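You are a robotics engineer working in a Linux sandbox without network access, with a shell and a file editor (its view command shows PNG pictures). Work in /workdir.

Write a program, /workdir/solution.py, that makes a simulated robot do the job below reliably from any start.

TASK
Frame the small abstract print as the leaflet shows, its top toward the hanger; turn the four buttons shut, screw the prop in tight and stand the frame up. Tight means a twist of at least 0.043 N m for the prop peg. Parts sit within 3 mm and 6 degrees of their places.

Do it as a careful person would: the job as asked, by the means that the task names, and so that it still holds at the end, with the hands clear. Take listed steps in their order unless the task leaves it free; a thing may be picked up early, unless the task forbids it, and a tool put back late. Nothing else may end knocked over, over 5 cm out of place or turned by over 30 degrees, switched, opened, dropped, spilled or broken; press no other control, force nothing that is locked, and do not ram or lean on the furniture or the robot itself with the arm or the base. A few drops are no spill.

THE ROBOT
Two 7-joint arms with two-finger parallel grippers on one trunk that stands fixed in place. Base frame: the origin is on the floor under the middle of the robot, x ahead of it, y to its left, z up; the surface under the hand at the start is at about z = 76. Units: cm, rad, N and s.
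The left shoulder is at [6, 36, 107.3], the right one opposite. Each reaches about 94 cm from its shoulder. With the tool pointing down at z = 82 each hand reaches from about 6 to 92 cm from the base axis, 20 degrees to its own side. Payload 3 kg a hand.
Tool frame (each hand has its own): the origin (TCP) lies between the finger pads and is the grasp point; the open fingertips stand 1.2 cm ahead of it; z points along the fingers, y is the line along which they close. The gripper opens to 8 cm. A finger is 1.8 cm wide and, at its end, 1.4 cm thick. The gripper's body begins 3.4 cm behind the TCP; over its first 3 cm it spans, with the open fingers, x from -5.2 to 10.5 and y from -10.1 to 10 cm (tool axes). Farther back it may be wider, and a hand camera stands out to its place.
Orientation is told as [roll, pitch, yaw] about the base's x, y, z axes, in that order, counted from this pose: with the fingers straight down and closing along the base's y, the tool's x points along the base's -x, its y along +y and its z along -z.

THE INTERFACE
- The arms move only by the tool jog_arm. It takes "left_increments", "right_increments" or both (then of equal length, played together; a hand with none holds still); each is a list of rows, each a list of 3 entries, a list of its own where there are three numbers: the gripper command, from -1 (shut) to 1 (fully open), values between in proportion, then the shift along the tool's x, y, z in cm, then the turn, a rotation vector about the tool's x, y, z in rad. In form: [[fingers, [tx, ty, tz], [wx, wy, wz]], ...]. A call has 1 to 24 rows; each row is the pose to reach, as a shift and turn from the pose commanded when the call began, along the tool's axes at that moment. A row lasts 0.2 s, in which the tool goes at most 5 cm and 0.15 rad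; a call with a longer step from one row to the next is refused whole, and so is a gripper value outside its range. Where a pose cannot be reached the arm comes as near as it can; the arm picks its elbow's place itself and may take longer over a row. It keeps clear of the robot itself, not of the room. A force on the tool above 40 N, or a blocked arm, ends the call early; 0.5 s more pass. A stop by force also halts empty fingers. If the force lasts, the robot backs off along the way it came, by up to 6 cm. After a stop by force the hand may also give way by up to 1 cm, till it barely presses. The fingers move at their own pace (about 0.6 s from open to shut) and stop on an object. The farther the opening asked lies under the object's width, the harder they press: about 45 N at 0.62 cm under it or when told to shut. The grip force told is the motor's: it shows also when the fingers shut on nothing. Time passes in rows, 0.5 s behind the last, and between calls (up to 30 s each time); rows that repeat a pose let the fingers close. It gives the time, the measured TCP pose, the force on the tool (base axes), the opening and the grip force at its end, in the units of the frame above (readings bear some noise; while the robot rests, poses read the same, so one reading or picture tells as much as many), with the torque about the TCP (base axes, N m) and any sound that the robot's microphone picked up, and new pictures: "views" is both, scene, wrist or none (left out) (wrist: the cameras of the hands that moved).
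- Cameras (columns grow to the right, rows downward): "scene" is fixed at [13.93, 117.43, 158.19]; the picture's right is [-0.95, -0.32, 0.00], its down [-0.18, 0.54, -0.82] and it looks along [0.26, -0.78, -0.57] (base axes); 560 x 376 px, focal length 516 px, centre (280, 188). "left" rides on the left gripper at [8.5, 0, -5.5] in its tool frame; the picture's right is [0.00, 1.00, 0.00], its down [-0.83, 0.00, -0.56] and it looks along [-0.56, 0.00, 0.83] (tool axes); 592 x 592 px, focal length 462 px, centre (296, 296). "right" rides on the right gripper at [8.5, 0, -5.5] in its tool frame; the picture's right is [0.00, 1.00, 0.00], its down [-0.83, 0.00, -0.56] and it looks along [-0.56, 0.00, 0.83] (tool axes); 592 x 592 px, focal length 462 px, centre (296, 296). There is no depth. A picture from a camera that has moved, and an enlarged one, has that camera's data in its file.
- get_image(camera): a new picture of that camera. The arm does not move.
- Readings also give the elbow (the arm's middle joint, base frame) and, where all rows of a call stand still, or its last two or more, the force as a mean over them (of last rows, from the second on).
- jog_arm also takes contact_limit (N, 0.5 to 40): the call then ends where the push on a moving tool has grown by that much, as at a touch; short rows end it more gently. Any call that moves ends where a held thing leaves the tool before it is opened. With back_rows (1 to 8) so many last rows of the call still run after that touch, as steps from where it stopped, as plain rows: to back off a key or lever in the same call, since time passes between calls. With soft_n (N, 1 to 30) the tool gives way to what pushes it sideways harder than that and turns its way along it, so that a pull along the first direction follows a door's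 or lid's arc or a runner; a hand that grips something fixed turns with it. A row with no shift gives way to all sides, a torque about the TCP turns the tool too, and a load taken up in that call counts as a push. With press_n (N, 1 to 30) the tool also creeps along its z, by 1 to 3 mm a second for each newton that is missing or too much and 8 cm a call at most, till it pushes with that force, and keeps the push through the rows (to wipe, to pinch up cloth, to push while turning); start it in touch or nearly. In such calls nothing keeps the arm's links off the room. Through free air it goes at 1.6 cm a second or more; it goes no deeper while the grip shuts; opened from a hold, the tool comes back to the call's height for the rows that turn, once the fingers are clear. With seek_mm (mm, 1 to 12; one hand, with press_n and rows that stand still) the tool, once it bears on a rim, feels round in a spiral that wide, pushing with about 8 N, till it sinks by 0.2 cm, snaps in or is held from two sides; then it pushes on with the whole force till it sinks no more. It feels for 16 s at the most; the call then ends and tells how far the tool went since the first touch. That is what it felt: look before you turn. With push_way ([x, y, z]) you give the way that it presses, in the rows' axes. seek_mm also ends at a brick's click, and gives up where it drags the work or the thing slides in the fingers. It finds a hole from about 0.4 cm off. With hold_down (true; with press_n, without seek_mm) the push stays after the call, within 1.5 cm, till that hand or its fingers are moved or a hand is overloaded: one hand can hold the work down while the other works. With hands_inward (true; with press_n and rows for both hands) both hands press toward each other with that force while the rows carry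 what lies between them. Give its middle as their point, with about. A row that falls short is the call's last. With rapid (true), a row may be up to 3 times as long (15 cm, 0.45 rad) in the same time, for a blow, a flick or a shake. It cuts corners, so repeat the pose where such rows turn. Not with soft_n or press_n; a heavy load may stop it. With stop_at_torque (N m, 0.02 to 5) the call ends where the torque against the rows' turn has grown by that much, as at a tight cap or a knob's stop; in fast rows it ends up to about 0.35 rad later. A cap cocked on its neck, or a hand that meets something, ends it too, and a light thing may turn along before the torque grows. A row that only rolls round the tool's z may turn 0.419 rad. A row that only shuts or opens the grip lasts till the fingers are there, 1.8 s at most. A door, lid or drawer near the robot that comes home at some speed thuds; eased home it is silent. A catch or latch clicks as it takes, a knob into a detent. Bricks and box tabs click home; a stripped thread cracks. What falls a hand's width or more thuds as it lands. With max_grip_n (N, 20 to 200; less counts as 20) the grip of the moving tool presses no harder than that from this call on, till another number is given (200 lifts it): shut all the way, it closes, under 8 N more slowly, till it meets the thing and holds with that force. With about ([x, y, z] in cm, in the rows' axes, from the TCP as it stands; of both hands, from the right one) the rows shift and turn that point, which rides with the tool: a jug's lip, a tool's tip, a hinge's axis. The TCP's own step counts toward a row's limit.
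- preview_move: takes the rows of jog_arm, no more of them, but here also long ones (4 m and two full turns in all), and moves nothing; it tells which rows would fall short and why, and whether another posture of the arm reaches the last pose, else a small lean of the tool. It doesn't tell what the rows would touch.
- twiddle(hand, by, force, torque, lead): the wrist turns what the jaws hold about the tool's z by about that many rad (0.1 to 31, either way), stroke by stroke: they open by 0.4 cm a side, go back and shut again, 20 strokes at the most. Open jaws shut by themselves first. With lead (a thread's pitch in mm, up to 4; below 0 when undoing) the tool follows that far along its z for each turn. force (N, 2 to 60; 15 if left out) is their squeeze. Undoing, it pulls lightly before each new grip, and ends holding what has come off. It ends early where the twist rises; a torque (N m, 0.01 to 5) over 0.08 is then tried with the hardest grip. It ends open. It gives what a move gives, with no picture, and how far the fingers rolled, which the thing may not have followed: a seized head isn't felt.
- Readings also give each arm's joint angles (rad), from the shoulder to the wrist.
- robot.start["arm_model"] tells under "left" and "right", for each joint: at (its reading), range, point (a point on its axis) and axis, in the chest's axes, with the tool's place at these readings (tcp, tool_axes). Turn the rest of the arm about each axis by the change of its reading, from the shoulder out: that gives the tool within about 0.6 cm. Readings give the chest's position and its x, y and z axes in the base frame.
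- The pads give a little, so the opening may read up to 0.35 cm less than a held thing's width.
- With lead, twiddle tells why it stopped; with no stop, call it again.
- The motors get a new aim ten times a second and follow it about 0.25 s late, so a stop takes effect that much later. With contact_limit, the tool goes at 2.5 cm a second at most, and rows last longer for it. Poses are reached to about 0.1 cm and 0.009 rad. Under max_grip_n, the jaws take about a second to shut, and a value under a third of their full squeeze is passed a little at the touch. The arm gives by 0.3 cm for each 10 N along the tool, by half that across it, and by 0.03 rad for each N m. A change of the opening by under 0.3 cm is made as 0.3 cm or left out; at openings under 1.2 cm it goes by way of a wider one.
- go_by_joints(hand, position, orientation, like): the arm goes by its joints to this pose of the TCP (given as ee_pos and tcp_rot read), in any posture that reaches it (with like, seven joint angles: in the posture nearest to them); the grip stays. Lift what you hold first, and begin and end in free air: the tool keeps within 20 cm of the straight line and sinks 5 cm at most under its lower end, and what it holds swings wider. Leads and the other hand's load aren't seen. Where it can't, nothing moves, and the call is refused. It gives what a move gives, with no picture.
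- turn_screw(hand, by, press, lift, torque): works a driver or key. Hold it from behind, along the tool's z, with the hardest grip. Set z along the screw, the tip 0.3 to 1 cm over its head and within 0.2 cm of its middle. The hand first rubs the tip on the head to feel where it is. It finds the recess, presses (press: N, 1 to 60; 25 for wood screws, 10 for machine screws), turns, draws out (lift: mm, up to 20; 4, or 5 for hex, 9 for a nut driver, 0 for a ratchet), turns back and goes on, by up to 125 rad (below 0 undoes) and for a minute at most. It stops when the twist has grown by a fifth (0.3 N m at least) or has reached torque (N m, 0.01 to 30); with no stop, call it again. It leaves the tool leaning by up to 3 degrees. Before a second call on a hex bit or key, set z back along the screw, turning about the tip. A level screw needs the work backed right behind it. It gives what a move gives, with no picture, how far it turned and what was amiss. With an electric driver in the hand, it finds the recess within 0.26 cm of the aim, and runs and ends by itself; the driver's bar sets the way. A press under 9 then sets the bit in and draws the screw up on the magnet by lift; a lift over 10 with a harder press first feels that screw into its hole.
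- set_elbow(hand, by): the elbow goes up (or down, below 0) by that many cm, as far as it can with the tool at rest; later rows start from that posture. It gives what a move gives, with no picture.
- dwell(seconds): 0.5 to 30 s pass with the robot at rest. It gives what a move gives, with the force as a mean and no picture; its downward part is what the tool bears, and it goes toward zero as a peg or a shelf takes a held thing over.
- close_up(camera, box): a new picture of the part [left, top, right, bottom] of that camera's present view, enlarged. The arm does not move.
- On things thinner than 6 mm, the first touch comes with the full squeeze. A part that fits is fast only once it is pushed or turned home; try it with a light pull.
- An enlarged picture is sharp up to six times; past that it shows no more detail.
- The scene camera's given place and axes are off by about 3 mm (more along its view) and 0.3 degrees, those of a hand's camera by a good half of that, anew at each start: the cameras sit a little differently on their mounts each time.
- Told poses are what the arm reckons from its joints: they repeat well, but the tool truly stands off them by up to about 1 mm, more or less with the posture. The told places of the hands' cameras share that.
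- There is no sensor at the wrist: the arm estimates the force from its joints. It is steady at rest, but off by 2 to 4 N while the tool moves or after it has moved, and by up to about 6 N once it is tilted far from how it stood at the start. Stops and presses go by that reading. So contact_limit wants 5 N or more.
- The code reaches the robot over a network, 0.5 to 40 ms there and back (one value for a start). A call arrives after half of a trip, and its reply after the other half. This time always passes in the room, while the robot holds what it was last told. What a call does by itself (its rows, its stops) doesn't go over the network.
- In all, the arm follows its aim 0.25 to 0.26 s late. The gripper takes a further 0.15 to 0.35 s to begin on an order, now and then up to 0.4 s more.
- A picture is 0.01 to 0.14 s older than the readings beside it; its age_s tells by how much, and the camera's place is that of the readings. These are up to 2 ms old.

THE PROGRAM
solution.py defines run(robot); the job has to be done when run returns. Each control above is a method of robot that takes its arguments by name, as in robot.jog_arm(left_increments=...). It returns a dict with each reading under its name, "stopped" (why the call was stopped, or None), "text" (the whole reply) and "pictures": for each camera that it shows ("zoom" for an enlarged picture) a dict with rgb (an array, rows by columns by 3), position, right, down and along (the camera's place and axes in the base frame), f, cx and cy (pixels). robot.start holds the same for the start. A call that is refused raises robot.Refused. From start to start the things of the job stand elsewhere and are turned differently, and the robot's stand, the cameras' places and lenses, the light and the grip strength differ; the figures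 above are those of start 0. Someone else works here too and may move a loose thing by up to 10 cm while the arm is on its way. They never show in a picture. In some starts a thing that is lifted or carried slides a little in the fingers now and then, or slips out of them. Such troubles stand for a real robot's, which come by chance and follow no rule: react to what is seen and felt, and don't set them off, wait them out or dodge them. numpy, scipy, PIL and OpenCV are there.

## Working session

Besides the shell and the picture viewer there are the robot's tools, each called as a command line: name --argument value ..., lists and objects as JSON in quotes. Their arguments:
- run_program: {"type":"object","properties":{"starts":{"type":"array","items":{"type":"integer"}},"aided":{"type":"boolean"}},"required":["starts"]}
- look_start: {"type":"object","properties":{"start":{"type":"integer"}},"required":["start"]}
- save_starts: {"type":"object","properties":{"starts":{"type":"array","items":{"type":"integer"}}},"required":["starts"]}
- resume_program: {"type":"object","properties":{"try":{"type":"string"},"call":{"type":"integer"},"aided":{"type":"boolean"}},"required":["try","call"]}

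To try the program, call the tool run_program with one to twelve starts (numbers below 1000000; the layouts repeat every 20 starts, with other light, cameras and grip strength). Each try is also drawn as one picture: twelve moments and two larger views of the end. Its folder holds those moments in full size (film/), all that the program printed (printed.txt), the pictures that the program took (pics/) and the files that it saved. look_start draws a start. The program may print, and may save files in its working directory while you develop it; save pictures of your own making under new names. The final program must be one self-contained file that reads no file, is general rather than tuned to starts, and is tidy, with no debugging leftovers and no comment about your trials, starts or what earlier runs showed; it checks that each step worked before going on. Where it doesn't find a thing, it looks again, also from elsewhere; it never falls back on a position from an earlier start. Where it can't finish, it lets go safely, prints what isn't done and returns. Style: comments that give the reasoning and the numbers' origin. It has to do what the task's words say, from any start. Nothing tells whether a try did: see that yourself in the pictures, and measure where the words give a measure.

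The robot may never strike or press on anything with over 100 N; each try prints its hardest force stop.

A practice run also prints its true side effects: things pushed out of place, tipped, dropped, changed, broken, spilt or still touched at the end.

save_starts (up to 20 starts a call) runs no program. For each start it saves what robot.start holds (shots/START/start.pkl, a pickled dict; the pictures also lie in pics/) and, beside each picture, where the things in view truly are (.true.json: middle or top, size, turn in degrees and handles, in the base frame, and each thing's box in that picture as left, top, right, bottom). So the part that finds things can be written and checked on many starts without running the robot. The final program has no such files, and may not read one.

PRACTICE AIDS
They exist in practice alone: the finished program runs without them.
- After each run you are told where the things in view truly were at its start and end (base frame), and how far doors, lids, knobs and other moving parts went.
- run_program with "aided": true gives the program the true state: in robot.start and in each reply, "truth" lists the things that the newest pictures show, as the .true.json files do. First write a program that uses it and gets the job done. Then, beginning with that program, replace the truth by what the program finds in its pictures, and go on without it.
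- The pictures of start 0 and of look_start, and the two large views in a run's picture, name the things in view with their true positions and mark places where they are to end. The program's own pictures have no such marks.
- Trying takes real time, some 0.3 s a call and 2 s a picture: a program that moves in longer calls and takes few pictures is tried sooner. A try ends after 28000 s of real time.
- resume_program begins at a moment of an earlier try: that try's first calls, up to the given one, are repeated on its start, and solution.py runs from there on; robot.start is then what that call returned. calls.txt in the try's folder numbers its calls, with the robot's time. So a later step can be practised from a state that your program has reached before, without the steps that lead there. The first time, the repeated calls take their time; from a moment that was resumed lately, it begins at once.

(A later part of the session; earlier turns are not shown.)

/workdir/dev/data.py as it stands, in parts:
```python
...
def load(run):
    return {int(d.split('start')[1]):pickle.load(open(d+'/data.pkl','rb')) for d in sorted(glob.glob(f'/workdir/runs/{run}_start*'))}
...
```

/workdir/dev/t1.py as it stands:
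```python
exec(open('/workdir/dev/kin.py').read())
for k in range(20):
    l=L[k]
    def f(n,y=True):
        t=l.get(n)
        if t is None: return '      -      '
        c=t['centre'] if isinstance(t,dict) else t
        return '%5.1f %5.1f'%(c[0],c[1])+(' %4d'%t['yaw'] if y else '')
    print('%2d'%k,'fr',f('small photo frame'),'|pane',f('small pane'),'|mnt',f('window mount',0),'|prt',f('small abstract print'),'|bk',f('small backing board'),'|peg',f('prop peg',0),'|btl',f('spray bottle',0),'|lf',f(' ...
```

run_program --starts '[32,34,35,38,39,20,29,37]' --aided true

```text
start 32: the program ran to its end; ended at 634 s after 279 calls; force stops 0; side effects: none; picture: runs/040_start32/film.png
truly, at the start (base frame, cm): small photo frame middle [37.4, 17.0, 77.1], turned 89.0 degrees; small pane middle [32.2, 51.1, 78.7], turned -90.0 degrees; window mount middle [32.1, 35.1, 78.7], turned -90.0 degrees; small abstract print middle [31.0, -4.3, 78.7], turned -92.0 degrees; small backing board middle [30.4, -20.3, 79.2], turned 88.0 degrees; prop peg middle [43.5, -12.8, 80.7], turned -92.0 degrees; mountain picture frame middle [91.8, -7.7, 91.9], turned 90.0 degrees; mountain frame pane middle [91.8, -7.7, 91.8], turned 90.0 degrees; mountain photo middle [91.9, -7.7, 91.7], its own corners [[89.6, 2.8, 77.1], [89.6, -18.2, 77.1], [94.2, -18.2, 106.4], [94.2, 2.8, 106.4]], 17% lying open; rust abstract print middle [66.1, -8.0, 76.1], its own corners [[51.7, 3.1, 76.1], [50.7, -17.9, 76.1], [80.4, -19.2, 76.1], [81.4, 1.8, 76.1]], 100% lying open; kitten print middle [65.9, -8.1, 76.1], its own corners [[51.6, 3.1, 76.1], [50.5, -17.9, 76.1], [80.1, -19.4, 76.1], [81.2, 1.6, 76.1]], 100% lying open; sand abstract print middle [65.7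, -8.3, 76.0], its own corners [[51.5, 3.1, 76.0], [50.2, -17.9, 76.0], [79.9, -19.6, 76.0], [81.1, 1.3, 76.0]], 100% lying open; spray bottle middle [48.0, 55.0, 89.5], turned -80.0 degrees; pane board middle [32.1, 43.1, 77.3], turned -90.0 degrees; lower right turn button middle [41.5, 24.1, 78.6], turned to 0.0 degrees (shut 0.0, open 180.0); framing leaflet middle [70.0, 21.8, 88.4], turned -90.0 degrees
truly, at the end (base frame, cm): small photo frame middle [45.7, 14.1, 86.3], turned 88.0 degrees; small pane middle [45.6, 14.2, 86.2], turned -92.0 degrees; window mount middle [45.9, 14.1, 86.1], turned -92.0 degrees; small abstract print middle [46.2, 14.1, 86.0], turned -92.0 degrees; small backing board middle [47.0, 14.0, 85.9], turned 88.0 degrees; prop peg middle [48.6, 13.9, 77.7], turned -88.0 degrees; spray bottle trigger middle [47.4, 58.6, 98.5], turned to -0.0 degrees (shut 0.0, open 20.0); spray bottle middle [48.0, 55.0, 89.5], turned -80.0 degrees; pane board middle [32.1, 43.1, 77.3], turned -90.0 degrees; upper right turn button middle [49.1, 20.1, 91.0], turned to 92.3 degrees (shut 0.0, open 180.0); dry-wipe marker middle [52.6, 44.6, 76.9], turned -108.0 degrees
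truly, parts that move: lower right turn button turns from 0 (shut) to 180 (open) degrees: 0 at the start, 0 to 91.4 on the way, 91.4 at the end; upper right turn button turns from 0 (shut) to 180 (open) degrees: 0 at the start, 0 to 92.3 on the way, 92.3 at the end; upper left turn button turns from 0 (shut) to 180 (open) degrees: 0 at the start, 0 to 91.6 on the way, 91.6 at the end; lower left turn button turns from 0 (shut) to 180 (open) degrees: 0 at the start, 0 to 91.2 on the way, 91.2 at the end; left table drawer slides from 0 (shut) to 340 (open) mm: 0 at the start, 0 to 0 on the way, 0 at the end; right table drawer slides from 0 (shut) to 340 (open) mm: 0 at the start, 0 to 0 on the way, 0 at the end; spray bottle trigger turns from 0 (shut) to 20 (open) degrees: -0 at the start, -0 to -0 on the way, -0 at the end
The print is framed and the frame stands.
pinch  0.01 0.01  0.84 0.02 0.01 pinch  -0.04 -0.02  -0.00 0.01 b-2 b-1 b-1 b-1 pm0.27 pm0.04 pm0.01 tilt 48/0.74 tilt 109/0.78

start 34: the program ran to its end; ended at 654 s after 290 calls; force stops 0; side effects: none; picture: runs/040_start34/film.png
truly, at the start (base frame, cm): small photo frame middle [60.7, 6.4, 77.1], turned -95.0 degrees; small pane middle [45.9, 43.0, 78.7], turned -87.0 degrees; window mount middle [46.6, 27.0, 78.7], turned -87.0 degrees; small abstract print middle [47.1, -14.9, 78.8], turned -89.0 degrees; small backing board middle [47.5, -30.9, 79.3], turned 91.0 degrees; prop peg middle [59.9, -22.4, 80.8], turned -88.0 degrees; lower left turn button middle [55.3, 14.1, 78.6], turned to 0.0 degrees (shut 0.0, open 180.0); print board middle [49.8, -22.8, 77.6], turned -89.0 degrees; pane board middle [46.3, 35.0, 77.3], turned -87.0 degrees; spray bottle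 trigger middle [62.4, 48.6, 98.5], turned to -0.0 degrees (shut 0.0, open 20.0); upper left turn button middle [65.8, 13.2, 78.6], turned to 0.0 degrees (shut 0.0, open 180.0); spray bottle middle [63.0, 45.0, 89.5], turned -80.0 degrees; checked cloth middle [69.8, -33.3, 76.6], its own corners [[76.5, -37.8, 76.5], [78.1, -40.6, 76.3], [78.7, -40.0, 76.1], [70.2, -32.2, 76.9]], 26% lying open; lower right turn button middle [56.1, -0.4, 78.6], turned to 0.0 degrees (shut 0.0, open 180.0); dry-wipe marker middle [67.6, 34.6, 76.9], turned -108.0 degrees; upper right turn button middle [66.5, -1.3, 78.6], turned to 0.0 degrees (shut 0.0, open 180.0)
truly, at the end (base frame, cm): small photo frame middle [61.7, 2.5, 86.3], turned 91.0 degrees; small pane middle [61.7, 2.4, 86.2], turned -89.0 degrees; window mount middle [62.0, 2.5, 86.1], turned -89.0 degrees; small abstract print middle [62.3, 2.4, 86.0], turned -89.0 degrees; small backing board middle [63.1, 2.6, 86.0], turned 91.0 degrees; prop peg middle [64.7, 2.6, 77.7], turned -85.0 degrees; spray bottle middle [63.0, 45.0, 89.5], turned -80.0 degrees; pane board middle [46.3, 35.0, 77.3], turned -87.0 degrees
truly, parts that move: lower left turn button turns from 0 (shut) to 180 (open) degrees: 0 at the start, 0 to 89.5 on the way, 89.5 at the end; spray bottle trigger turns from 0 (shut) to 20 (open) degrees: -0 at the start, -0 to -0 on the way, -0 at the end; upper left turn button turns from 0 (shut) to 180 (open) degrees: 0 at the start, 0 to 89.6 on the way, 89.6 at the end; lower right turn button turns from 0 (shut) to 180 (open) degrees: 0 at the start, 0 to 92.7 on the way, 92.7 at the end; upper right turn button turns from 0 (shut) to 180 (open) degrees: 0 at the start, 0 to 91.3 on the way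, 91.3 at the end; left table drawer slides from 0 (shut) to 340 (open) mm: 0 at the start, 0 to 0 on the way, 0 at the end; right table drawer slides from 0 (shut) to 340 (open) mm: 0 at the start, 0 to 0 on the way, 0 at the end
The print is framed and the frame stands.
pinch  0.42 0.08 0.04  0.06 0.07 pinch  0.04 0.06  0.00 0.02 b-2 b0 b2 b1 pm0.08 pm0.05 pm0.02 tilt 48/0.53 tilt 109/0.88

start 35: the program ran to its end; ended at 649 s after 286 calls; force stops 0; side effects: none; picture: runs/040_start35/film.png
truly, at the start (base frame, cm): small photo frame middle [59.3, 9.7, 77.1], turned 85.0 degrees; small pane middle [52.0, 45.3, 78.7], turned -88.0 degrees; window mount middle [52.6, 29.3, 78.7], turned -88.0 degrees; small abstract print middle [51.0, -10.4, 78.7], turned -87.0 degrees; small backing board middle [51.9, -26.3, 79.2], turned 93.0 degrees; prop peg middle [64.1, -17.8, 80.7], turned -87.0 degrees; print board middle [53.9, -18.2, 77.6], turned -87.0 degrees; lower left turn button middle [64.7, 2.0, 78.6], turned to 0.0 degrees (shut 0.0, open 180.0); upper left turn button middle [54.2, 2.9, 78.6], turned to 0.0 degrees (shut 0.0, open 180.0); spray bottle trigger middle [67.4, 53.6, 98.5], turned to -0.0 degrees (shut 0.0, open 20.0); pane board middle [52.3, 37.3, 77.3], turned -88.0 degrees; checked cloth middle [74.8, -28.2, 76.6], its own corners [[81.4, -32.8, 76.5], [83.1, -35.6, 76.3], [83.6, -35.0, 76.1], [75.2, -27.1, 77.0]], 26% lying open; upper right turn button middle [53.4, 17.4, 78.6], turned to 0.0 degrees (shut 0.0, open 180.0); spray bottle middle [68.0, 50.0, 89.5], turned -80.0 degrees; lower right turn button middle [63.9, 16.6, 78.6], turned to 0.0 degrees (shut 0.0, open 180.0); sand abstract print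 middle [85.6, -13.3, 76.0], its own corners [[71.5, -1.9, 76.0], [70.2, -22.9, 76.0], [99.8, -24.7, 76.0], [101.1, -3.7, 76.0]], 100% lying open
truly, at the end (base frame, cm): small photo frame middle [65.7, 8.4, 86.3], turned 95.0 degrees; small pane middle [65.7, 8.4, 86.2], turned -85.0 degrees; window mount middle [65.9, 8.5, 86.1], turned -85.0 degrees; small abstract print middle [66.2, 8.5, 86.0], turned -85.0 degrees; small backing board middle [67.1, 8.4, 85.9], turned 95.0 degrees; prop peg middle [68.7, 8.6, 77.7], turned -82.0 degrees; spray bottle trigger middle [67.4, 53.6, 98.5], turned to -0.0 degrees (shut 0.0, open 20.0)
truly, parts that move: lower left turn button turns from 0 (shut) to 180 (open) degrees: 0 at the start, 0 to 88.4 on the way, 88.4 at the end; upper left turn button turns from 0 (shut) to 180 (open) degrees: 0 at the start, 0 to 90 on the way, 90 at the end; spray bottle trigger turns from 0 (shut) to 20 (open) degrees: -0 at the start, -0 to -0 on the way, -0 at the end; upper right turn button turns from 0 (shut) to 180 (open) degrees: 0 at the start, 0 to 89.8 on the way, 89.8 at the end; lower right turn button turns from 0 (shut) to 180 (open) degrees: 0 at the start, 0 to 93.1 on the way, 93 at the end; left table drawer slides from 0 (shut) to 340 (open) mm: 0 at the start, 0 to 0 on the way, 0 at the end; right table drawer slides from 0 (shut) to 340 (open) mm: 0 at the start, 0 to 0 on the way, 0 at the end
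The print is framed and the frame stands.
pinch  0.08 0.10  0.06 0.06 pinch  0.03 0.05  -0.07 -0.06 b0 b4 b5 b4 pm0.11 pm0.05 pm0.04 tilt 48/0.78 tilt 109/0.77

start 38: the program ran to its end; ended at 696 s after 312 calls; force stops 1, the hardest at 40 N; side effects: none; picture: runs/040_start38/film.png
truly, at the start (base frame, cm): small photo frame middle [51.8, 8.4, 77.1], turned 82.0 degrees; small pane middle [41.0, 47.9, 78.7], turned -86.0 degrees; window mount middle [42.1, 31.9, 78.7], turned -86.0 degrees; small abstract print middle [40.9, -11.2, 78.7], turned -89.0 degrees; small backing board middle [41.3, -27.2, 79.2], turned 91.0 degrees; prop peg middle [53.9, -19.0, 80.7], turned -89.0 degrees; spray bottle trigger middle [57.4, 53.6, 98.5], turned to -0.0 degrees (shut 0.0, open 20.0); spray bottle middle [58.0, 50.0, 89.5], turned -80.0 degrees; dry-wipe marker middle [62.6, 39.6, 76.9], turned -108.0 degrees; marker cap middle [67.5, 38.0, 76.9], turned -108.0 degrees; tumbler middle [73.0, 41.0, 80.6], turned -90.0 degrees; print board middle [43.6, -19.2, 77.6], turned -89.0 degrees; pane board middle [41.6, 39.9, 77.3], turned -86.0 degrees; lower right turn button middle [56.8, 15.0, 78.6], turned to 0.0 degrees (shut 0.0, open 180.0); upper right turn button middle [46.4, 16.5, 78.6], turned to 0.0 degrees (shut 0.0, open 180.0); framing leaflet middle [78.7, 16.0, 88.4], turned -88.0 degrees
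truly, at the end (base frame, cm): small photo frame middle [55.2, 10.3, 86.3], turned 112.0 degrees; small pane middle [55.2, 10.3, 86.2], turned -68.0 degrees; window mount middle [55.4, 10.5, 86.1], turned -68.0 degrees; small abstract print middle [55.7, 10.5, 86.0], turned -68.0 degrees; small backing board middle [56.5, 10.7, 86.0], turned 112.0 degrees; prop peg middle [57.9, 11.3, 77.7], turned -62.0 degrees; spray bottle trigger middle [57.4, 53.6, 98.5], turned to -0.0 degrees (shut 0.0, open 20.0); spray bottle middle [58.0, 50.0, 89.5], turned -80.0 degrees; pane board middle [41.6, 39.9, 77.3], turned -86.0 degrees
truly, parts that move: spray bottle trigger turns from 0 (shut) to 20 (open) degrees: -0 at the start, -0 to -0 on the way, -0 at the end; lower right turn button turns from 0 (shut) to 180 (open) degrees: 0 at the start, 0 to 92.2 on the way, 92.2 at the end; upper right turn button turns from 0 (shut) to 180 (open) degrees: 0 at the start, 0 to 91.8 on the way, 91.8 at the end; upper left turn button turns from 0 (shut) to 180 (open) degrees: 0 at the start, 0 to 90 on the way, 90 at the end; lower left turn button turns from 0 (shut) to 180 (open) degrees: 0 at the start, 0 to 89.5 on the way, 89.4 at the end; left table drawer slides from 0 (shut) to 340 (open) mm: 0 at the start, 0 to 0 on the way, 0 at the end; right table drawer slides from 0 (shut) to 340 (open) mm: 0 at the start, 0 to 0 on the way, 0 at the end
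123 STOP ['pinch_up', 'pick_by_edge'] stopped in row 3 (left hand): the force on the tool passed its limit at 40 N (th
284 SHORT left [ 36.4  20.7 101.2] [ 36.1  19.5 102.9] can: row 15 (row 15: joint 4 at its end (1 is at the shoulder); short by 0.5 cm and 0.052 rad)']
The print is framed and the frame stands.
pinch  0.05 0.05  0.04 0.04 pinch FAILED pinch  0.02 0.00  -0.02 0.01 b-1 b1 b3 b3 pm0.07 pm0.04 pm0.04 tilt 39/0.20 tilt 49/0.32 tilt 109/0.85

start 39: the program ran to its end; ended at 263 s after 135 calls; force stops 0; side effects: none; picture: runs/040_start39/film.png
truly, at the start (base frame, cm): small photo frame middle [52.1, 3.8, 77.1], turned -84.0 degrees; small pane middle [37.2, 38.2, 78.7], turned -95.0 degrees; window mount middle [35.9, 22.3, 78.7], turned -95.0 degrees; small abstract print middle [36.5, -20.3, 78.7], turned -90.0 degrees; small backing board middle [36.6, -36.3, 79.2], turned 90.0 degrees; prop peg middle [49.2, -28.1, 80.7], turned -90.0 degrees; spray bottle trigger middle [52.4, 43.6, 98.5], turned to -0.0 degrees (shut 0.0, open 20.0); print board middle [39.0, -28.3, 77.6], turned -90.0 degrees; lower right turn button middle [48.9, -3.8, 78.6], turned to 0.0 degrees (shut 0.0, open 180.0); upper left turn button middle [55.9, 11.4, 78.6], turned to 0.0 degrees (shut 0.0, open 180.0); checked cloth middle [59.9, -38.2, 76.6], its own corners [[66.4, -42.8, 76.5], [68.1, -45.6, 76.3], [68.6, -45.0, 76.1], [60.2, -37.1, 77.0]], 26% lying open; spray bottle middle [53.0, 40.0, 89.5], turned -80.0 degrees; framing leaflet middle [75.0, 6.8, 88.4], turned -90.0 degrees; upper right turn button middle [59.3, -2.7, 78.6], turned to 0.0 degrees (shut 0.0, open 180.0); lower left turn button middle [45.4, 10.4, 78.6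], turned to 0.0 degrees (shut 0.0, open 180.0); marker cap middle [62.5, 28.0, 76.9], turned -108.0 degrees
truly, at the end (base frame, cm): small photo frame middle [48.6, 0.8, 77.1], turned 90.0 degrees; small pane middle [48.7, 0.7, 77.1], turned -90.0 degrees; window mount middle [48.6, 0.7, 77.4], turned -90.0 degrees; small abstract print middle [37.0, 6.8, 78.5], turned -107.0 degrees; small backing board middle [36.6, -36.3, 79.2], turned 90.0 degrees; prop peg middle [49.2, -28.1, 80.7], turned -90.0 degrees; pane board middle [36.6, 30.3, 77.3], turned -95.0 degrees
truly, parts that move: spray bottle trigger turns from 0 (shut) to 20 (open) degrees: -0 at the start, -0 to -0 on the way, -0 at the end; lower right turn button turns from 0 (shut) to 180 (open) degrees: 0 at the start, 0 to 0 on the way, 0 at the end; upper left turn button turns from 0 (shut) to 180 (open) degrees: 0 at the start, 0 to 0 on the way, 0 at the end; upper right turn button turns from 0 (shut) to 180 (open) degrees: 0 at the start, 0 to 0 on the way, 0 at the end; lower left turn button turns from 0 (shut) to 180 (open) degrees: 0 at the start, 0 to 0 on the way, 0 at the end; left table drawer slides from 0 (shut) to 340 (open) mm: 0 at the start, 0 to 0 on the way, 0 at the end
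124 SHORT left [40. 23. 99.] [38.4 11.3 98.8] can: row 2 (row 2: joint 6, 7 at its end (1 is at the shoulder); short by 1.7 cm and 0.07 rad)']
Stopped: the left arm did not get to [40. 23. 99.]: out of reach. Not done: the print, the backing, the buttons, the peg, standing the frame up.
130 STOP ['let_go'] stopped in row 22 (left hand): the force on the tool changed by as much as was a
132 SHORT left [ 38.6  11.4 106. ] [38.2 11.2 99.4] can: row 6 (row 6: joint 6, 7 at its end (1 is at the shoulder); short by 0.6 cm and 0.0 rad)']
133 SHORT left [ 35.   12.  116.7] [38.3 11.2 99.4] can: row 1 (row 1: joint 6, 7 at its end (1 is at the shoulder); short by 1.9 cm and 0.105 rad)']
pinch  0.01 0.03  0.01 0.03 pinch

start 20: the program ran to its end; ended at 632 s after 282 calls; force stops 0; side effects: none; picture: runs/040_start20/film.png
truly, at the start (base frame, cm): small photo frame middle [51.3, 15.6, 77.1], turned 83.0 degrees; small pane middle [48.0, 50.0, 78.7], turned -90.0 degrees; window mount middle [48.0, 34.0, 78.7], turned -90.0 degrees; small abstract print middle [45.9, -6.7, 78.7], turned -89.0 degrees; small backing board middle [46.1, -22.7, 79.2], turned 91.0 degrees; prop peg middle [58.8, -14.5, 80.7], turned -89.0 degrees; upper right turn button middle [45.7, 23.5, 78.6], turned to 0.0 degrees (shut 0.0, open 180.0); pane board middle [48.0, 42.0, 77.3], turned -90.0 degrees; print board middle [48.5, -14.7, 77.6], turned -89.0 degrees; upper left turn button middle [46.0, 8.9, 78.6], turned to 0.0 degrees (shut 0.0, open 180.0); spray bottle trigger middle [62.4, 58.6, 98.5], turned to -0.0 degrees (shut 0.0, open 20.0); lower left turn button middle [56.4, 7.7, 78.6], turned to 0.0 degrees (shut 0.0, open 180.0); lower right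 turn button middle [56.1, 22.3, 78.6], turned to 0.0 degrees (shut 0.0, open 180.0); spray bottle middle [63.0, 55.0, 89.5], turned -80.0 degrees; dry-wipe marker middle [67.6, 44.6, 76.9], turned -108.0 degrees; left table drawer middle [54.7, 29.0, 67.1], slid to 0.0 (shut 0.0, open 34.0)
truly, at the end (base frame, cm): small photo frame middle [60.3, 12.9, 86.3], turned 100.0 degrees; small pane middle [60.2, 13.0, 86.2], turned -80.0 degrees; window mount middle [60.5, 12.9, 86.1], turned -80.0 degrees; small abstract print middle [60.8, 13.0, 86.0], turned -80.0 degrees; small backing board middle [61.6, 13.1, 86.0], turned 100.0 degrees; prop peg middle [63.2, 13.3, 77.7], turned -73.0 degrees; spray bottle trigger middle [62.4, 58.6, 98.5], turned to -0.0 degrees (shut 0.0, open 20.0); spray bottle middle [63.0, 55.0, 89.5], turned -80.0 degrees; pane board middle [48.0, 42.0, 77.3], turned -90.0 degrees
truly, parts that move: upper right turn button turns from 0 (shut) to 180 (open) degrees: 0 at the start, 0 to 91.9 on the way, 91.9 at the end; upper left turn button turns from 0 (shut) to 180 (open) degrees: 0 at the start, 0 to 89 on the way, 89 at the end; spray bottle trigger turns from 0 (shut) to 20 (open) degrees: -0 at the start, -0 to -0 on the way, -0 at the end; lower left turn button turns from 0 (shut) to 180 (open) degrees: 0 at the start, 0 to 85.7 on the way, 85.7 at the end; lower right turn button turns from 0 (shut) to 180 (open) degrees: 0 at the start, 0 to 91.7 on the way, 91.7 at the end; left table drawer slides from 0 (shut) to 340 (open) mm: 0 at the start, 0 to 0 on the way, 0 at the end; right table drawer slides from 0 (shut) to 340 (open) mm: 0 at the start, 0 to 0 on the way, 0 at the end
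The print is framed and the frame stands.
pinch  0.03 0.03  0.03 0.01 pinch  0.01 0.02  0.03 0.02 b2 b7 b10 b10 pm0.15 pm0.05 pm0.01 tilt 48/0.66 tilt 109/0.87

start 29: the program ran to its end; ended at 718 s after 312 calls; force stops 0; side effects: none; picture: runs/040_start29/film.png
truly, at the start (base frame, cm): small photo frame middle [74.2, 5.7, 77.1], turned 87.0 degrees; small pane middle [66.0, 40.4, 78.7], turned -85.0 degrees; window mount middle [67.4, 24.5, 78.7], turned -85.0 degrees; small abstract print middle [66.4, -13.5, 78.7], turned -87.0 degrees; small backing board middle [67.4, -29.4, 79.2], turned 93.0 degrees; prop peg middle [79.6, -20.9, 80.7], turned -87.0 degrees; print board middle [69.4, -21.3, 77.6], turned -87.0 degrees; spray bottle trigger middle [82.4, 48.6, 98.5], turned to -0.0 degrees (shut 0.0, open 20.0); pane board middle [66.7, 32.4, 77.3], turned -85.0 degrees; upper left turn button middle [69.3, -1.3, 78.6], turned to 0.0 degrees (shut 0.0, open 180.0); spray bottle middle [83.0, 45.0, 89.5], turned -80.0 degrees; upper right turn button middle [68.0, 13.2, 78.6], turned to 0.0 degrees (shut 0.0, open 180.0); lower left turn button middle [79.8, -1.8, 78.6], turned to 0.0 degrees (shut 0.0, open 180.0); lower right turn button middle [78.5, 12.7, 78.6], turned to 0.0 degrees (shut 0.0, open 180.0)
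truly, at the end (base frame, cm): small photo frame middle [73.1, 5.4, 86.5], turned 116.0 degrees; small backing board middle [74.4, 6.1, 86.4], turned 116.0 degrees; prop peg middle [78.1, 7.9, 79.2], turned -64.0 degrees
truly, parts that move: spray bottle trigger turns from 0 (shut) to 20 (open) degrees: -0 at the start, -0 to -0 on the way, -0 at the end; upper left turn button turns from 0 (shut) to 180 (open) degrees: 0 at the start, 0 to 90.3 on the way, 90.3 at the end; upper right turn button turns from 0 (shut) to 180 (open) degrees: 0 at the start, 0 to 91.7 on the way, 91.7 at the end; lower left turn button turns from 0 (shut) to 180 (open) degrees: 0 at the start, 0 to 87.4 on the way, 87.4 at the end; lower right turn button turns from 0 (shut) to 180 (open) degrees: 0 at the start, 0 to 91.9 on the way, 91.9 at the end; left table drawer slides from 0 (shut) to 340 (open) mm: 0 at the start, 0 to 0 on the way, 0 at the end; right table drawer slides from 0 (shut) to 340 (open) mm: 0 at the start, 0 to 0 on the way, 0 at the end
26 SHORT right [ 72.8  14.7 102.9] [ 68.8  11.7 104.3]  can: row 8 (row 8: the arm is stretched; short by 0.8 cm and 0.07 rad)']
301 SHORT right [81.8  1.7 94.7] [75.9 -0.9 95.6]  can: row 15 (row 15: the arm is stretched; short by 0.4 cm and 0.017 rad)']
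304 SHORT right [79.2 -7.6 98.1] [76.4 -2.2 95.5]  can: row 2 (row 2: the arm is stretched; short by 1.4 cm and 0.0 rad)']
Stopped: the right arm did not get to [79.2 -7.6 98.1]: out of reach. Not done: standing the frame up.
pinch  0.06 0.06  0.04 0.03 pinch  0.03 0.04  0.02 0.01 b-1 b3 b5 b4 pm0.09 pm0.05 pm0.02 tilt 52/0.17 tilt 48/0.43

start 37: the program ran to its end; ended at 634 s after 279 calls; force stops 0; side effects: none; picture: runs/040_start37/film.png
truly, at the start (base frame, cm): small photo frame middle [31.9, 1.5, 77.1], turned -87.0 degrees; small pane middle [30.7, 35.1, 78.7], turned -91.0 degrees; window mount middle [30.5, 19.1, 78.7], turned -91.0 degrees; small abstract print middle [31.9, -16.0, 78.7], turned -92.0 degrees; small backing board middle [31.4, -31.9, 79.2], turned 88.0 degrees; prop peg middle [44.3, -24.2, 80.7], turned -92.0 degrees; framing leaflet middle [69.1, 6.3, 88.4], turned -88.0 degrees; tumbler middle [63.0, 31.0, 80.6], turned -90.0 degrees; marker cap middle [57.5, 28.0, 76.9], turned -108.0 degrees; desk lamp middle [71.6, 37.5, 98.8], turned -78.0 degrees; dry-wipe marker middle [52.6, 29.6, 76.9], turned -108.0 degrees; spray bottle trigger middle [47.4, 43.6, 98.5], turned to -0.0 degrees (shut 0.0, open 20.0); spray bottle middle [48.0, 40.0, 89.5], turned -80.0 degrees; desk lamp switch middle [79.6, 34.4, 78.2], slid to -0.0 (shut 0.0, open 0.2); checked cloth middle [54.9, -38.2, 76.6], its own corners [[61.4, -42.8, 76.5], [63.1, -45.6, 76.3], [63.6, -45.0, 76.1], [55.2, -37.1, 77.0]], 26% lying open; upper left turn button middle [36.1, 8.9, 78.6], turned to 0.0 degrees (shut 0.0, open 180.0)
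truly, at the end (base frame, cm): small photo frame middle [46.7, -2.0, 86.3], turned 88.0 degrees; small pane middle [46.7, -2.0, 86.2], turned -93.0 degrees; window mount middle [47.0, -2.0, 86.1], turned -93.0 degrees; small abstract print middle [47.3, -2.0, 86.0], turned -93.0 degrees; small backing board middle [48.1, -2.2, 86.0], turned 87.0 degrees; prop peg middle [49.7, -2.2, 77.7], turned -89.0 degrees; spray bottle trigger middle [47.4, 43.6, 98.5], turned to -0.0 degrees (shut 0.0, open 20.0); spray bottle middle [48.0, 40.0, 89.5], turned -80.0 degrees
truly, parts that move: spray bottle trigger turns from 0 (shut) to 20 (open) degrees: -0 at the start, -0 to -0 on the way, -0 at the end; desk lamp switch slides from 0 (shut) to 2 (open) mm: -0 at the start, -0 to -0 on the way, -0 at the end; upper left turn button turns from 0 (shut) to 180 (open) degrees: 0 at the start, 0 to 90.3 on the way, 90.3 at the end; upper right turn button turns from 0 (shut) to 180 (open) degrees: 0 at the start, 0 to 92.1 on the way, 92.1 at the end; lower left turn button turns from 0 (shut) to 180 (open) degrees: 0 at the start, 0 to 89.9 on the way, 89.9 at the end; lower right turn button turns from 0 (shut) to 180 (open) degrees: 0 at the start, 0 to 92 on the way, 92 at the end; left table drawer slides from 0 (shut) to 340 (open) mm: 0 at the start, 0 to 0 on the way, 0 at the end
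The print is framed and the frame stands.
pinch  0.06 0.06  0.88 0.06 0.06 pinch  0.05 0.05  0.00 0.01 b-5 b-4 b-2 b-2 pm0.16 pm0.11 pm0.01 pm0.01 tilt 49/0.61 tilt 109/0.79
```

```bash
cd /workdir && for r in 38 29; do grep -A60 -m1 ' twi ' runs/040_start$r/log.txt | grep -E 'T (frame|peg)|tip_up|take_rail|stand_up|twi|sup' | grep -v ' pic ' | sed 's/  */ /g' | cut -c1-140; echo; done; python3 -c "
import json,glob
for t in json.load(open(glob.glob('shots/4/pics/*scene.true.json')[0])):
    if 'peg' in t['name']: print(t)"; grep -A1 ' twi ' runs/040_start38/log.txt | cut -c1-400
```

```text
255 r twi screw_in_peg [49.14 8.23 86.03] F [ 0.4 0.5 -0.4] w 1.9 q [0.9, 0.5, -0.1, 2.0, 0.1, 0.7, 1.3] 
 T frame [41.7, 8.0, 77.1] 91.0 0 [76.0, 78.3]
 T peg [49.0, 8.1, 82.7] -96.0 0 [78.6, 86.8]
256 r twi screw_in_peg [49.01 8.13 85.91] F [-0.5 -0.6 -4.5] w 1.94 q [0.6, 0.5, 0.2, 2.0, -0.1, 0.7, -0.0] the twist at the wrist rose to t
 ['stops so far: 1, the hardest at 40 N', 'fingers rolled: 8.57', 'strokes: 5', 'stopped: the twist at the wrist rose to the torque asked fo
257 r twi screw_in_peg [48.98 8.16 85.91] F [-1. 0.2 -1.2] w 1.9 q [0.6, 0.5, 0.2, 2.0, -0.1, 0.7, 0.1] the twist at the wrist rose to the t
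 ['stops so far: 1, the hardest at 40 N', 'fingers rolled: 0.035', 'strokes: 2', 'stopped: the twist at the wrist rose to the torque asked f
267 l jog park<tip_up [ 35.01 50.09 116.68] F [ 0.2 -0.2 -0.6] w 7.62 q [-0.2, -0.6, -0.1, 2.4, -0.1, 1.6, -0.3] 
268 l jog tip_up<stand_up [47.27 9.96 87.96] F [-3. -1.1 1.1] w 4.01 q [1.2, 0.2, -0.6, 2.5, 2.5, 0.3, -2.5] 
269 l jog tip_up<stand_up [48.88 8.02 85.01] F [-2.7 -0.9 -0.2] w 4.01 q [1.2, 0.3, -0.6, 2.4, 2.5, 0.3, -2.5] 
270 l jog tip_up<stand_up [48.88 8.03 85.02] F [-3. -0.7 -0.5] w 1.19 q [1.2, 0.3, -0.6, 2.4, 2.5, 0.3, -2.5] 
 T frame [45.1, 6.3, 84.0] 103.0 43 [76.0, 92.0]
 T peg [54.0, 8.3, 83.0] -82.0 44 [79.6, 86.5]
271 l jog tip_up<stand_up [56.28 8.37 84.88] F [ 2.8 1.8 14.1] w 1.16 q [0.8, 0.5, -0.5, 2.0, 1.0, 1.0, -0.9] 
272 r jog take_rail<tip_up [38.88 -7.41 91.47] F [-6. -2. -5.6] w 7.99 q [0.2, 0.2, 0.1, 2.7, 1.9, 1.4, -0.5] 
 sup [46.36 8.14 84.21] 1.57 0.1956117981917932
276 r jog park<tip_up [ 34.9 -49.99 116.69] F [-2.5 -0.4 -3. ] w 7.99 q [-0.2, -0.6, -0.1, 2.4, -0.2, 1.6, -0.3] 
 T frame [42.5, 5.5, 77.5] 112.0 2 [76.0, 79.0]
 T peg [49.0, 8.5, 82.9] -85.0 3 [78.8, 87.1]
277 l jog tip_up<stand_up [49.33 8.18 85.76] F [ 7.2 3.2 18.9] w 1.16 q [1.1, 0.3, -0.5, 2.4, 2.5, 0.3, -2.5] 
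278 l jog tip_up<stand_up [49.35 8.21 85.83] F [-1.9 -0.7 -0.8] w 3.98 q [1.1, 0.3, -0.5, 2.4, 2.5, 0.3, -2.5] 
279 l jog tip_up<stand_up [47.02 9.96 97.95] F [-1.8 -2.3 -1.6] w 3.98 q [1.2, -0.1, -0.5, 2.5, 2.0, 0.0, -2.1] 

252 r twi screw_in_peg [69.86 4.17 86.09] F [-2. 2.9 -1.5] w 2.04 q [0.6, 0.9, -0.1, 1.2, 0.1, 1.0, 1.1] 
 T peg [69.8, 4.2, 82.7] -92.0 0 [78.6, 86.8]
253 r twi screw_in_peg [69.85 4.14 85.98] F [-0.2 0.5 -2. ] w 1.92 q [0.4, 0.9, 0.2, 1.2, -0.2, 1.0, -0.3] the twist at the wrist rose to th
 ['fingers rolled: 8.57', 'strokes: 5', 'stopped: the twist at the wrist rose to the torque asked for']
 T peg [69.8, 4.2, 82.7] -90.0 0 [78.6, 86.8]
254 r twi screw_in_peg [69.83 4.15 85.97] F [ 0.1 1.5 -1.4] w 1.92 q [0.4, 0.9, 0.2, 1.2, -0.2, 1.0, -0.2] the twist at the wrist rose to th
 ['fingers rolled: 0.035', 'strokes: 2', 'stopped: the twist at the wrist rose to the torque asked for']
264 l jog park<tip_up [ 35.02 49.93 116.66] F [-0.1 -0.6 0.3] w 2.0 q [-0.2, -0.6, -0.1, 2.4, -0.1, 1.6, -0.3] 
265 l jog tip_up<stand_up [67.65 5.92 87.96] F [ 0.5 -0.4 -0.8] w 4.0 q [-0.1, 0.7, 0.7, 2.0, 0.9, -0.3, -1.3] 
266 l jog tip_up<stand_up [69.73 4.22 84.9 ] F [-0.9 0.4 1.1] w 4.0 q [0.0, 0.8, 0.6, 1.9, 0.9, -0.3, -1.3] 
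267 l jog tip_up<stand_up [69.73 4.23 84.91] F [-1.1 0.3 1.1] w 1.18 q [0.0, 0.8, 0.6, 1.9, 0.9, -0.3, -1.3] 
 T frame [66.6, 1.4, 83.5] 111.0 39 [76.0, 91.1]
 T peg [75.2, 4.7, 83.1] -76.0 40 [79.5, 86.7]
268 l jog tip_up<stand_up [77.19 5.09 85.23] F [ 1.8 2. 15. ] w 1.18 q [0.3, 1.1, 0.0, 0.9, 0.6, 1.2, -0.4] 
269 r jog take_rail<tip_up [ 59.52 -11.67 92.84] F [2.4 3.6 2.4] w 7.99 q [0.1, 0.4, 0.1, 2.2, 1.7, 1.2, -0.2] 
 sup [67.41 4.1 86.69] 5.61 0.17349944677505527
273 r jog park<tip_up [ 35.02 -49.95 116.67] F [ 2.2 2.2 -1.8] w 7.99 q [-0.2, -0.6, -0.1, 2.4, -0.1, 1.6, -0.3] 
 T frame [63.6, 1.3, 77.5] 116.0 2 [76.0, 79.0]
 T peg [69.9, 4.7, 82.9] -81.0 3 [78.8, 87.1]
274 l jog tip_up<stand_up [70.06 4.45 85.84] F [ 8.6 2.4 13.6] w 1.18 q [0.0, 0.8, 0.6, 1.9, 0.9, -0.2, -1.4] 
275 l jog tip_up<stand_up [70.09 4.47 85.88] F [ 1.1 -0.8 -1.9] w 4.0 q [0.0, 0.8, 0.6, 1.9, 0.9, -0.2, -1.3] 
276 l jog tip_up<stand_up [67.67 5.9 97.87] F [ 0.6 -0.9 0.1] w 4.0 q [0.2, 0.4, 0.4, 2.1, 0.9, 0.0, -1.1] 
285 l jog park<tip_up [ 34.89 50. 116.67] F [ 0.4 -0.8 0.1] w 7.99 q [-0.3, -0.6, -0.1, 2.4, -0.1, 1.6, -0.3] 
286 l jog tip_up<stand_up [67.88 5.8 87.97] F [ 1.2 -0.7 -0.5] w 4.0 q [0.1, 0.6, 0.5, 2.1, 0.4, -0.3, -0.7] 
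287 l jog tip_up<stand_up [70.07 4.31 84.98] F [0.1 0.4 0. ] w 4.0 q [0.1, 0.8, 0.4, 1.9, 0.4, -0.3, -0.7] 

255 r twi screw_in_peg [49.14  8.23 86.03] F [ 0.4  0.5 -0.4] w 1.9 q [0.9, 0.5, -0.1, 2.0, 0.1, 0.7, 1.3] 
    ['stops so far: 1, the hardest at 40 N', 'fingers rolled: 16.005', 'strokes: 6']
--
256 r twi screw_in_peg [49.01  8.13 85.91] F [-0.5 -0.6 -4.5] w 1.94 q [0.6, 0.5, 0.2, 2.0, -0.1, 0.7, -0.0] the twist at the wrist rose to the torque asked for
    ['stops so far: 1, the hardest at 40 N', 'fingers rolled: 8.57', 'strokes: 5', 'stopped: the twist at the wrist rose to the torque asked for']
257 r twi screw_in_peg [48.98  8.16 85.91] F [-1.   0.2 -1.2] w 1.9 q [0.6, 0.5, 0.2, 2.0, -0.1, 0.7, 0.1] the twist at the wrist rose to the torque asked for
    ['stops so far: 1, the hardest at 40 N', 'fingers rolled: 0.035', 'strokes: 2', 'stopped: the twist at the wrist rose to the torque asked for']Traceback (most recent call last):
  File "<string>", line 4, in <module>
    if 'peg' in t['name']: print(t)
                ~^^^^^^^^
TypeError: string indices must be integers, not 'str'
```

```bash
cd /workdir && cat dev/kin.py; python3 dev/t1.py | cut -c1-150; grep -E '^(11[4-9]|12[0-5]) l' runs/040_start39/log.txt | sed 's/  */ /g' | cut -c1-130; for r in 32 34 35 38 20 29 37; do grep -E 'turn_over|hover<lay_in' runs/040_start$r/log.txt | grep ' l '| tail -2| sed 's/  */ /g;s/F.* q//' | tr '\n' ' '; echo; done
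```

```text
import pickle, numpy as np, math
from scipy.spatial.transform import Rotation as Rot
exec(open('/workdir/dev/base.py').read())
S0=pickle.load(open('/workdir/shots/0/start.pkl','rb'))
def rodr(a,t):
    K=np.array([[0,-a[2],a[1]],[a[2],0,-a[0]],[-a[1],a[0],0]]); return np.eye(3)+math.sin(t)*K+(1-math.cos(t))*K@K
class Arm:
    def __init__(s,h,S=S0):
        m=S['arm_model'][h]; s.at=np.array(m['at']); s.rg=np.array(m['range']); s.pt=np.array(m['point'])+S['chest position']
        s.ax=np.array(m['axis']); s.ax/=np.linalg.norm(s.ax,axis=1)[:,None]; s.tcp=np.array(m['tcp'])+S['chest position']; s.R=np.array(m['tool_axes']).T
    def fk(s,q):
        R=np.eye(3); t=np.zeros(3); P=[];A=[]
        for i in range(7):
            p=R@s.pt[i]+t; a=R@s.ax[i]; P.append(p);A.append(a)
            Q=rodr(a,q[i]-s.at[i]); R=Q@R; t=Q@(t-p)+p
        return R@s.tcp+t, R@s.R, np.array(P), np.array(A)
    def ik(s,p,R,q,it=60,ref=None):
        q=np.array(q,float)
        for _ in range(it):
            p1,R1,P,A=s.fk(q)
            e=np.r_[(p-p1)/30, Rot.from_matrix(R@R1.T).as_rotvec()]
            if np.linalg.norm(e)<1e-3 and ref is None: break
            J=np.vstack([np.cross(A,p1-P).T/30, A.T])
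            Ji=J.T@np.linalg.inv(J@J.T+1e-3*np.eye(6))
            dq=Ji@e
            if ref is not None: dq+= (np.eye(7)-Ji@J)@(ref-q)*0.2
            n=np.abs(dq).max(); q=np.clip(q+dq*min(1,0.4/max(n,1e-9)),s.rg[:,0],s.rg[:,1])
        p1,R1,_,_=s.fk(q)
        return q, np.linalg.norm(p-p1)+30*np.linalg.norm(Rot.from_matrix(R@R1.T).as_rotvec())
    def margin(s,q): return np.minimum(q-s.rg[:,0],s.rg[:,1]-q).min()
    def best(s,p,R,n=12,seed=0):
        rng=np.random.default_rng(seed); out=[]
        for k in range(n):
            q0=np.array([rng.uniform(-1,1),rng.uniform(-.3,.8),rng.uniform(-1,1),2,rng.uniform(-1,1),1,rng.uniform(-3.4,1.9)])
            q,e=s.ik(p,R,q0)
            if e<0.2: out.append((s.margin(q),q))
        return sorted(out,key=lambda a:-a[0])
AL,AR=Arm('left'),Arm('right')
L=pickle.load(open('/workdir/dev/layouts.pkl','rb'))
 0 fr  51.3  15.6   83 |pane  48.0  50.0  -90 |mnt  48.0  34.0 |prt  45.9  -6.7  -89 |bk  46.1 -22.7   91 |peg  58.8 -14.5 |btl  63.0  55.0 |lf       
 1 fr  43.1   6.0   80 |pane  36.3  40.7  -88 |mnt  36.9  24.7 |prt  37.0 -13.8  -89 |bk  37.3 -29.8   91 |peg  49.8 -21.6 |btl  53.0  45.0 |lf       
 2 fr  61.2  18.2   89 |pane  50.4  51.7  -89 |mnt  50.8  35.7 |prt  52.3  -4.7  -95 |bk  50.9 -20.7   85 |peg  64.3 -13.7 |btl  68.0  55.0 |lf       
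 3 fr  65.6   4.6   91 |pane  57.3  38.8  -92 |mnt  56.7  22.8 |prt  57.2 -18.0  -90 |bk  57.3 -34.0   90 |peg  69.9 -26.0 |btl  73.0  45.0 |lf       
 4 fr  38.6   1.2  -89 |pane  37.7  37.0  -89 |mnt  37.9  21.0 |prt  37.3 -18.6  -89 |bk  37.7 -34.5   92 |peg  50.1 -26.3 |btl  53.0  40.0 |lf  75.0 
 5 fr  53.0  20.0   90 |pane  46.0  53.1  -92 |mnt  45.5  37.1 |prt  46.3   2.5  -88 |bk  47.0 -13.5   92 |peg  59.3  -5.1 |btl  63.0  60.0 |lf       
 6 fr  54.9  15.7   89 |pane  47.5  51.9  -95 |mnt  46.2  35.9 |prt  46.5  -3.6  -89 |bk  46.7 -19.6   91 |peg  59.3 -11.4 |btl       -       |lf     
 7 fr  50.4   4.3   94 |pane  47.3  40.3  -89 |mnt  47.7  24.3 |prt  46.0 -13.0  -90 |bk  46.1 -29.0   90 |peg  58.8 -20.9 |btl  63.0  45.0 |lf       
 8 fr  55.7   5.1  -89 |pane  41.5  41.6  -91 |mnt  41.3  25.6 |prt  40.8 -18.6  -89 |bk  41.2 -34.6   91 |peg  53.7 -26.2 |btl  58.0  45.0 |lf       
 9 fr  74.2   5.7   87 |pane  66.0  40.4  -85 |mnt  67.4  24.5 |prt  66.4 -13.5  -87 |bk  67.4 -29.4   93 |peg  79.6 -20.9 |btl       -       |lf     
10 fr  59.8   1.5   92 |pane  52.7  38.2  -90 |mnt  52.8  22.2 |prt  51.1 -19.2  -89 |bk  51.4 -35.2   91 |peg  63.9 -26.8 |btl  68.0  40.0 |lf       
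11 fr  50.0   1.7   97 |pane  41.0  36.7  -87 |mnt  41.8  20.7 |prt  41.3 -21.6  -92 |bk  40.7 -37.6   88 |peg  53.6 -29.9 |btl  58.0  40.0 |lf  80.1 
12 fr  37.4  17.0   89 |pane  32.2  51.1  -90 |mnt  32.1  35.1 |prt  31.0  -4.3  -92 |bk  30.4 -20.3   88 |peg  43.5 -12.8 |btl  48.0  55.0 |lf       
13 fr  35.8  12.1   75 |pane  32.1  48.4  -91 |mnt  32.0  32.4 |prt  31.6 -12.6  -90 |bk  31.5 -28.6   90 |peg  44.4 -20.7 |btl  48.0  50.0 |lf       
14 fr  60.7   6.4  -95 |pane  45.9  43.0  -87 |mnt  46.6  27.0 |prt  47.1 -14.9  -89 |bk  47.5 -30.9   91 |peg  59.9 -22.5 |btl  63.0  45.0 |lf       
15 fr  59.3   9.7   85 |pane  52.0  45.3  -88 |mnt  52.6  29.3 |prt  51.0 -10.4  -87 |bk  51.9 -26.3   93 |peg  64.1 -17.8 |btl  68.0  50.0 |lf       
16 fr  56.0  17.3   90 |pane  45.9  53.1  -87 |mnt  46.9  37.2 |prt  45.7   0.1  -89 |bk  45.9 -15.9   91 |peg  58.5  -7.6 |btl  63.0  60.0 |lf       
17 fr  31.9   1.5  -87 |pane  30.7  35.1  -91 |mnt  30.5  19.1 |prt  31.9 -16.0  -92 |bk  31.4 -31.9   88 |peg  44.3 -24.2 |btl  48.0  40.0 |lf       
18 fr  51.8   8.5   82 |pane  41.0  47.9  -86 |mnt  42.1  31.9 |prt  40.9 -11.2  -89 |bk  41.3 -27.2   91 |peg  53.9 -19.0 |btl  58.0  50.0 |lf       
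19 fr  52.1   3.8  -84 |pane  37.2  38.2  -95 |mnt  35.9  22.3 |prt  36.5 -20.3  -90 |bk  36.6 -36.3   90 |peg  49.2 -28.1 |btl  53.0  40.0 |lf       
114 l jog look_down<measure [ 38.66 -14.15 104.06] F [ 3.4 -0.1 1.7] w 7.58 q [0.2, 0.4, 0.7, 1.8, 0.3, 1.3, 0.7] 
116 l jog pinch_up<pick_by_edge [ 34.91 -14.77 95.22] F [ 3.5 -1. -0.8] w 3.01 q [0.3, 0.4, 0.8, 2.1, -0.3, 0.9, -0.3] 
117 l jog pinch_up<pick_by_edge [ 34.98 -13.06 81.79] F [ 3. 0.9 -0.1] w 3.01 q [0.3, 0.7, 0.5, 2.3, -1.1, -0.2, -1.4] 
118 l jog pinch_up<pick_by_edge [ 34.91 -14.75 79.17] F [ 1. -0.2 0.3] w 3.01 q [0.5, 0.7, 0.3, 2.2, -1.0, -0.2, -1.4] 
119 l jog pinch_up<pick_by_edge [ 35. -14.79 79.48] F [1.9 0.4 7.2] w 1.93 q [0.5, 0.7, 0.3, 2.2, -1.0, -0.3, -1.4] 
120 l jog pinch_up<pick_by_edge [ 34.99 -15.2 83.71] F [ 3.1 -2. 4.4] w 0.65 q [0.5, 0.7, 0.3, 2.2, -1.0, -0.4, -1.4] 
121 l jog pinch_up<pick_by_edge [ 34.93 -16.85 86.35] F [ 2.4 -0.9 -1. ] w 0.23 q [0.5, 0.6, 0.3, 2.2, -1.0, -0.5, -1.4] 
122 l jog pinch_up<pick_by_edge [ 34.99 -16.87 91.33] F [2.1 0.5 1.9] w 0.23 q [0.3, 0.6, 0.5, 2.2, -1.2, -0.4, -1.2] 
123 l jog turn_over<put_print [38.1 8.01 98.99] F [ 2.2 -1.4 -0.3] w 0.23 q [-0.9, 0.4, 1.2, 2.4, -2.2, -0.6, 1.9] 
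124 l jog turn_over<put_print [38.44 11.28 98.84] F [ 2. -0.7 -0.1] w 0.23 q [-1.1, 0.4, 1.3, 2.4, -2.3, -0.6, 2.1] 
128 l jog turn_over<put_print [40.04 37.03 99.03]  [0.9, -1.1, -1.4, 2.7, -0.3, 1.0, -0.0]  131 l jog hover<lay_in [46.05 18.4 92.2 ]  [1.7, -0.9, -1.7, 2.7, -0.1, 0.4, 0.1]  
131 l jog turn_over<put_print [45.56 26.56 98.97]  [-1.9, 0.8, 1.9, 2.7, 0.2, 0.7, -0.1]  134 l jog hover<lay_in [60.74 7.6 92.18]  [-0.7, 0.8, 1.1, 2.1, 0.3, 0.4, -0.1]  
123 l jog turn_over<put_print [49.62 30.57 99.02]  [-1.9, 0.6, 1.8, 2.6, 0.3, 0.8, -0.2]  126 l jog hover<lay_in [64.01 11.92 92.28]  [-0.7, 0.8, 1.1, 2.1, 0.4, 0.5, -0.2]  
144 l jog turn_over<put_print [40.01 31.75 98.99]  [-2.3, 0.8, 2.0, 2.8, 0.1, 0.8, -0.2]  147 l jog hover<lay_in [54.51 12.94 92.25]  [-1.0, 0.7, 1.3, 2.4, 0.4, 0.4, -0.2]  
123 l jog turn_over<put_print [44.8 35. 99.05]  [-2.3, 0.5, 2.0, 2.6, 0.4, 0.9, -0.5]  126 l jog hover<lay_in [59.6 16.14 92.21]  [-0.8, 0.5, 1.0, 2.2, 0.7, 0.6, -0.5]  
127 l jog turn_over<put_print [65.34 27.08 99.05]  [-1.1, 0.6, 1.2, 2.1, 0.4, 0.8, -0.2]  130 l jog hover<lay_in [79.24 8.41 92.17]  [-0.3, 1.0, 0.8, 1.3, 0.2, 0.8, 0.0]  
129 l jog turn_over<put_print [39.96 22.84 98.99]  [-2.0, 0.9, 2.0, 2.9, 0.1, 0.6, 0.0]  132 l jog hover<lay_in [46.82 4.14 92.12]  [-0.9, 0.8, 1.4, 2.6, 0.3, 0.1, -0.0]  
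```

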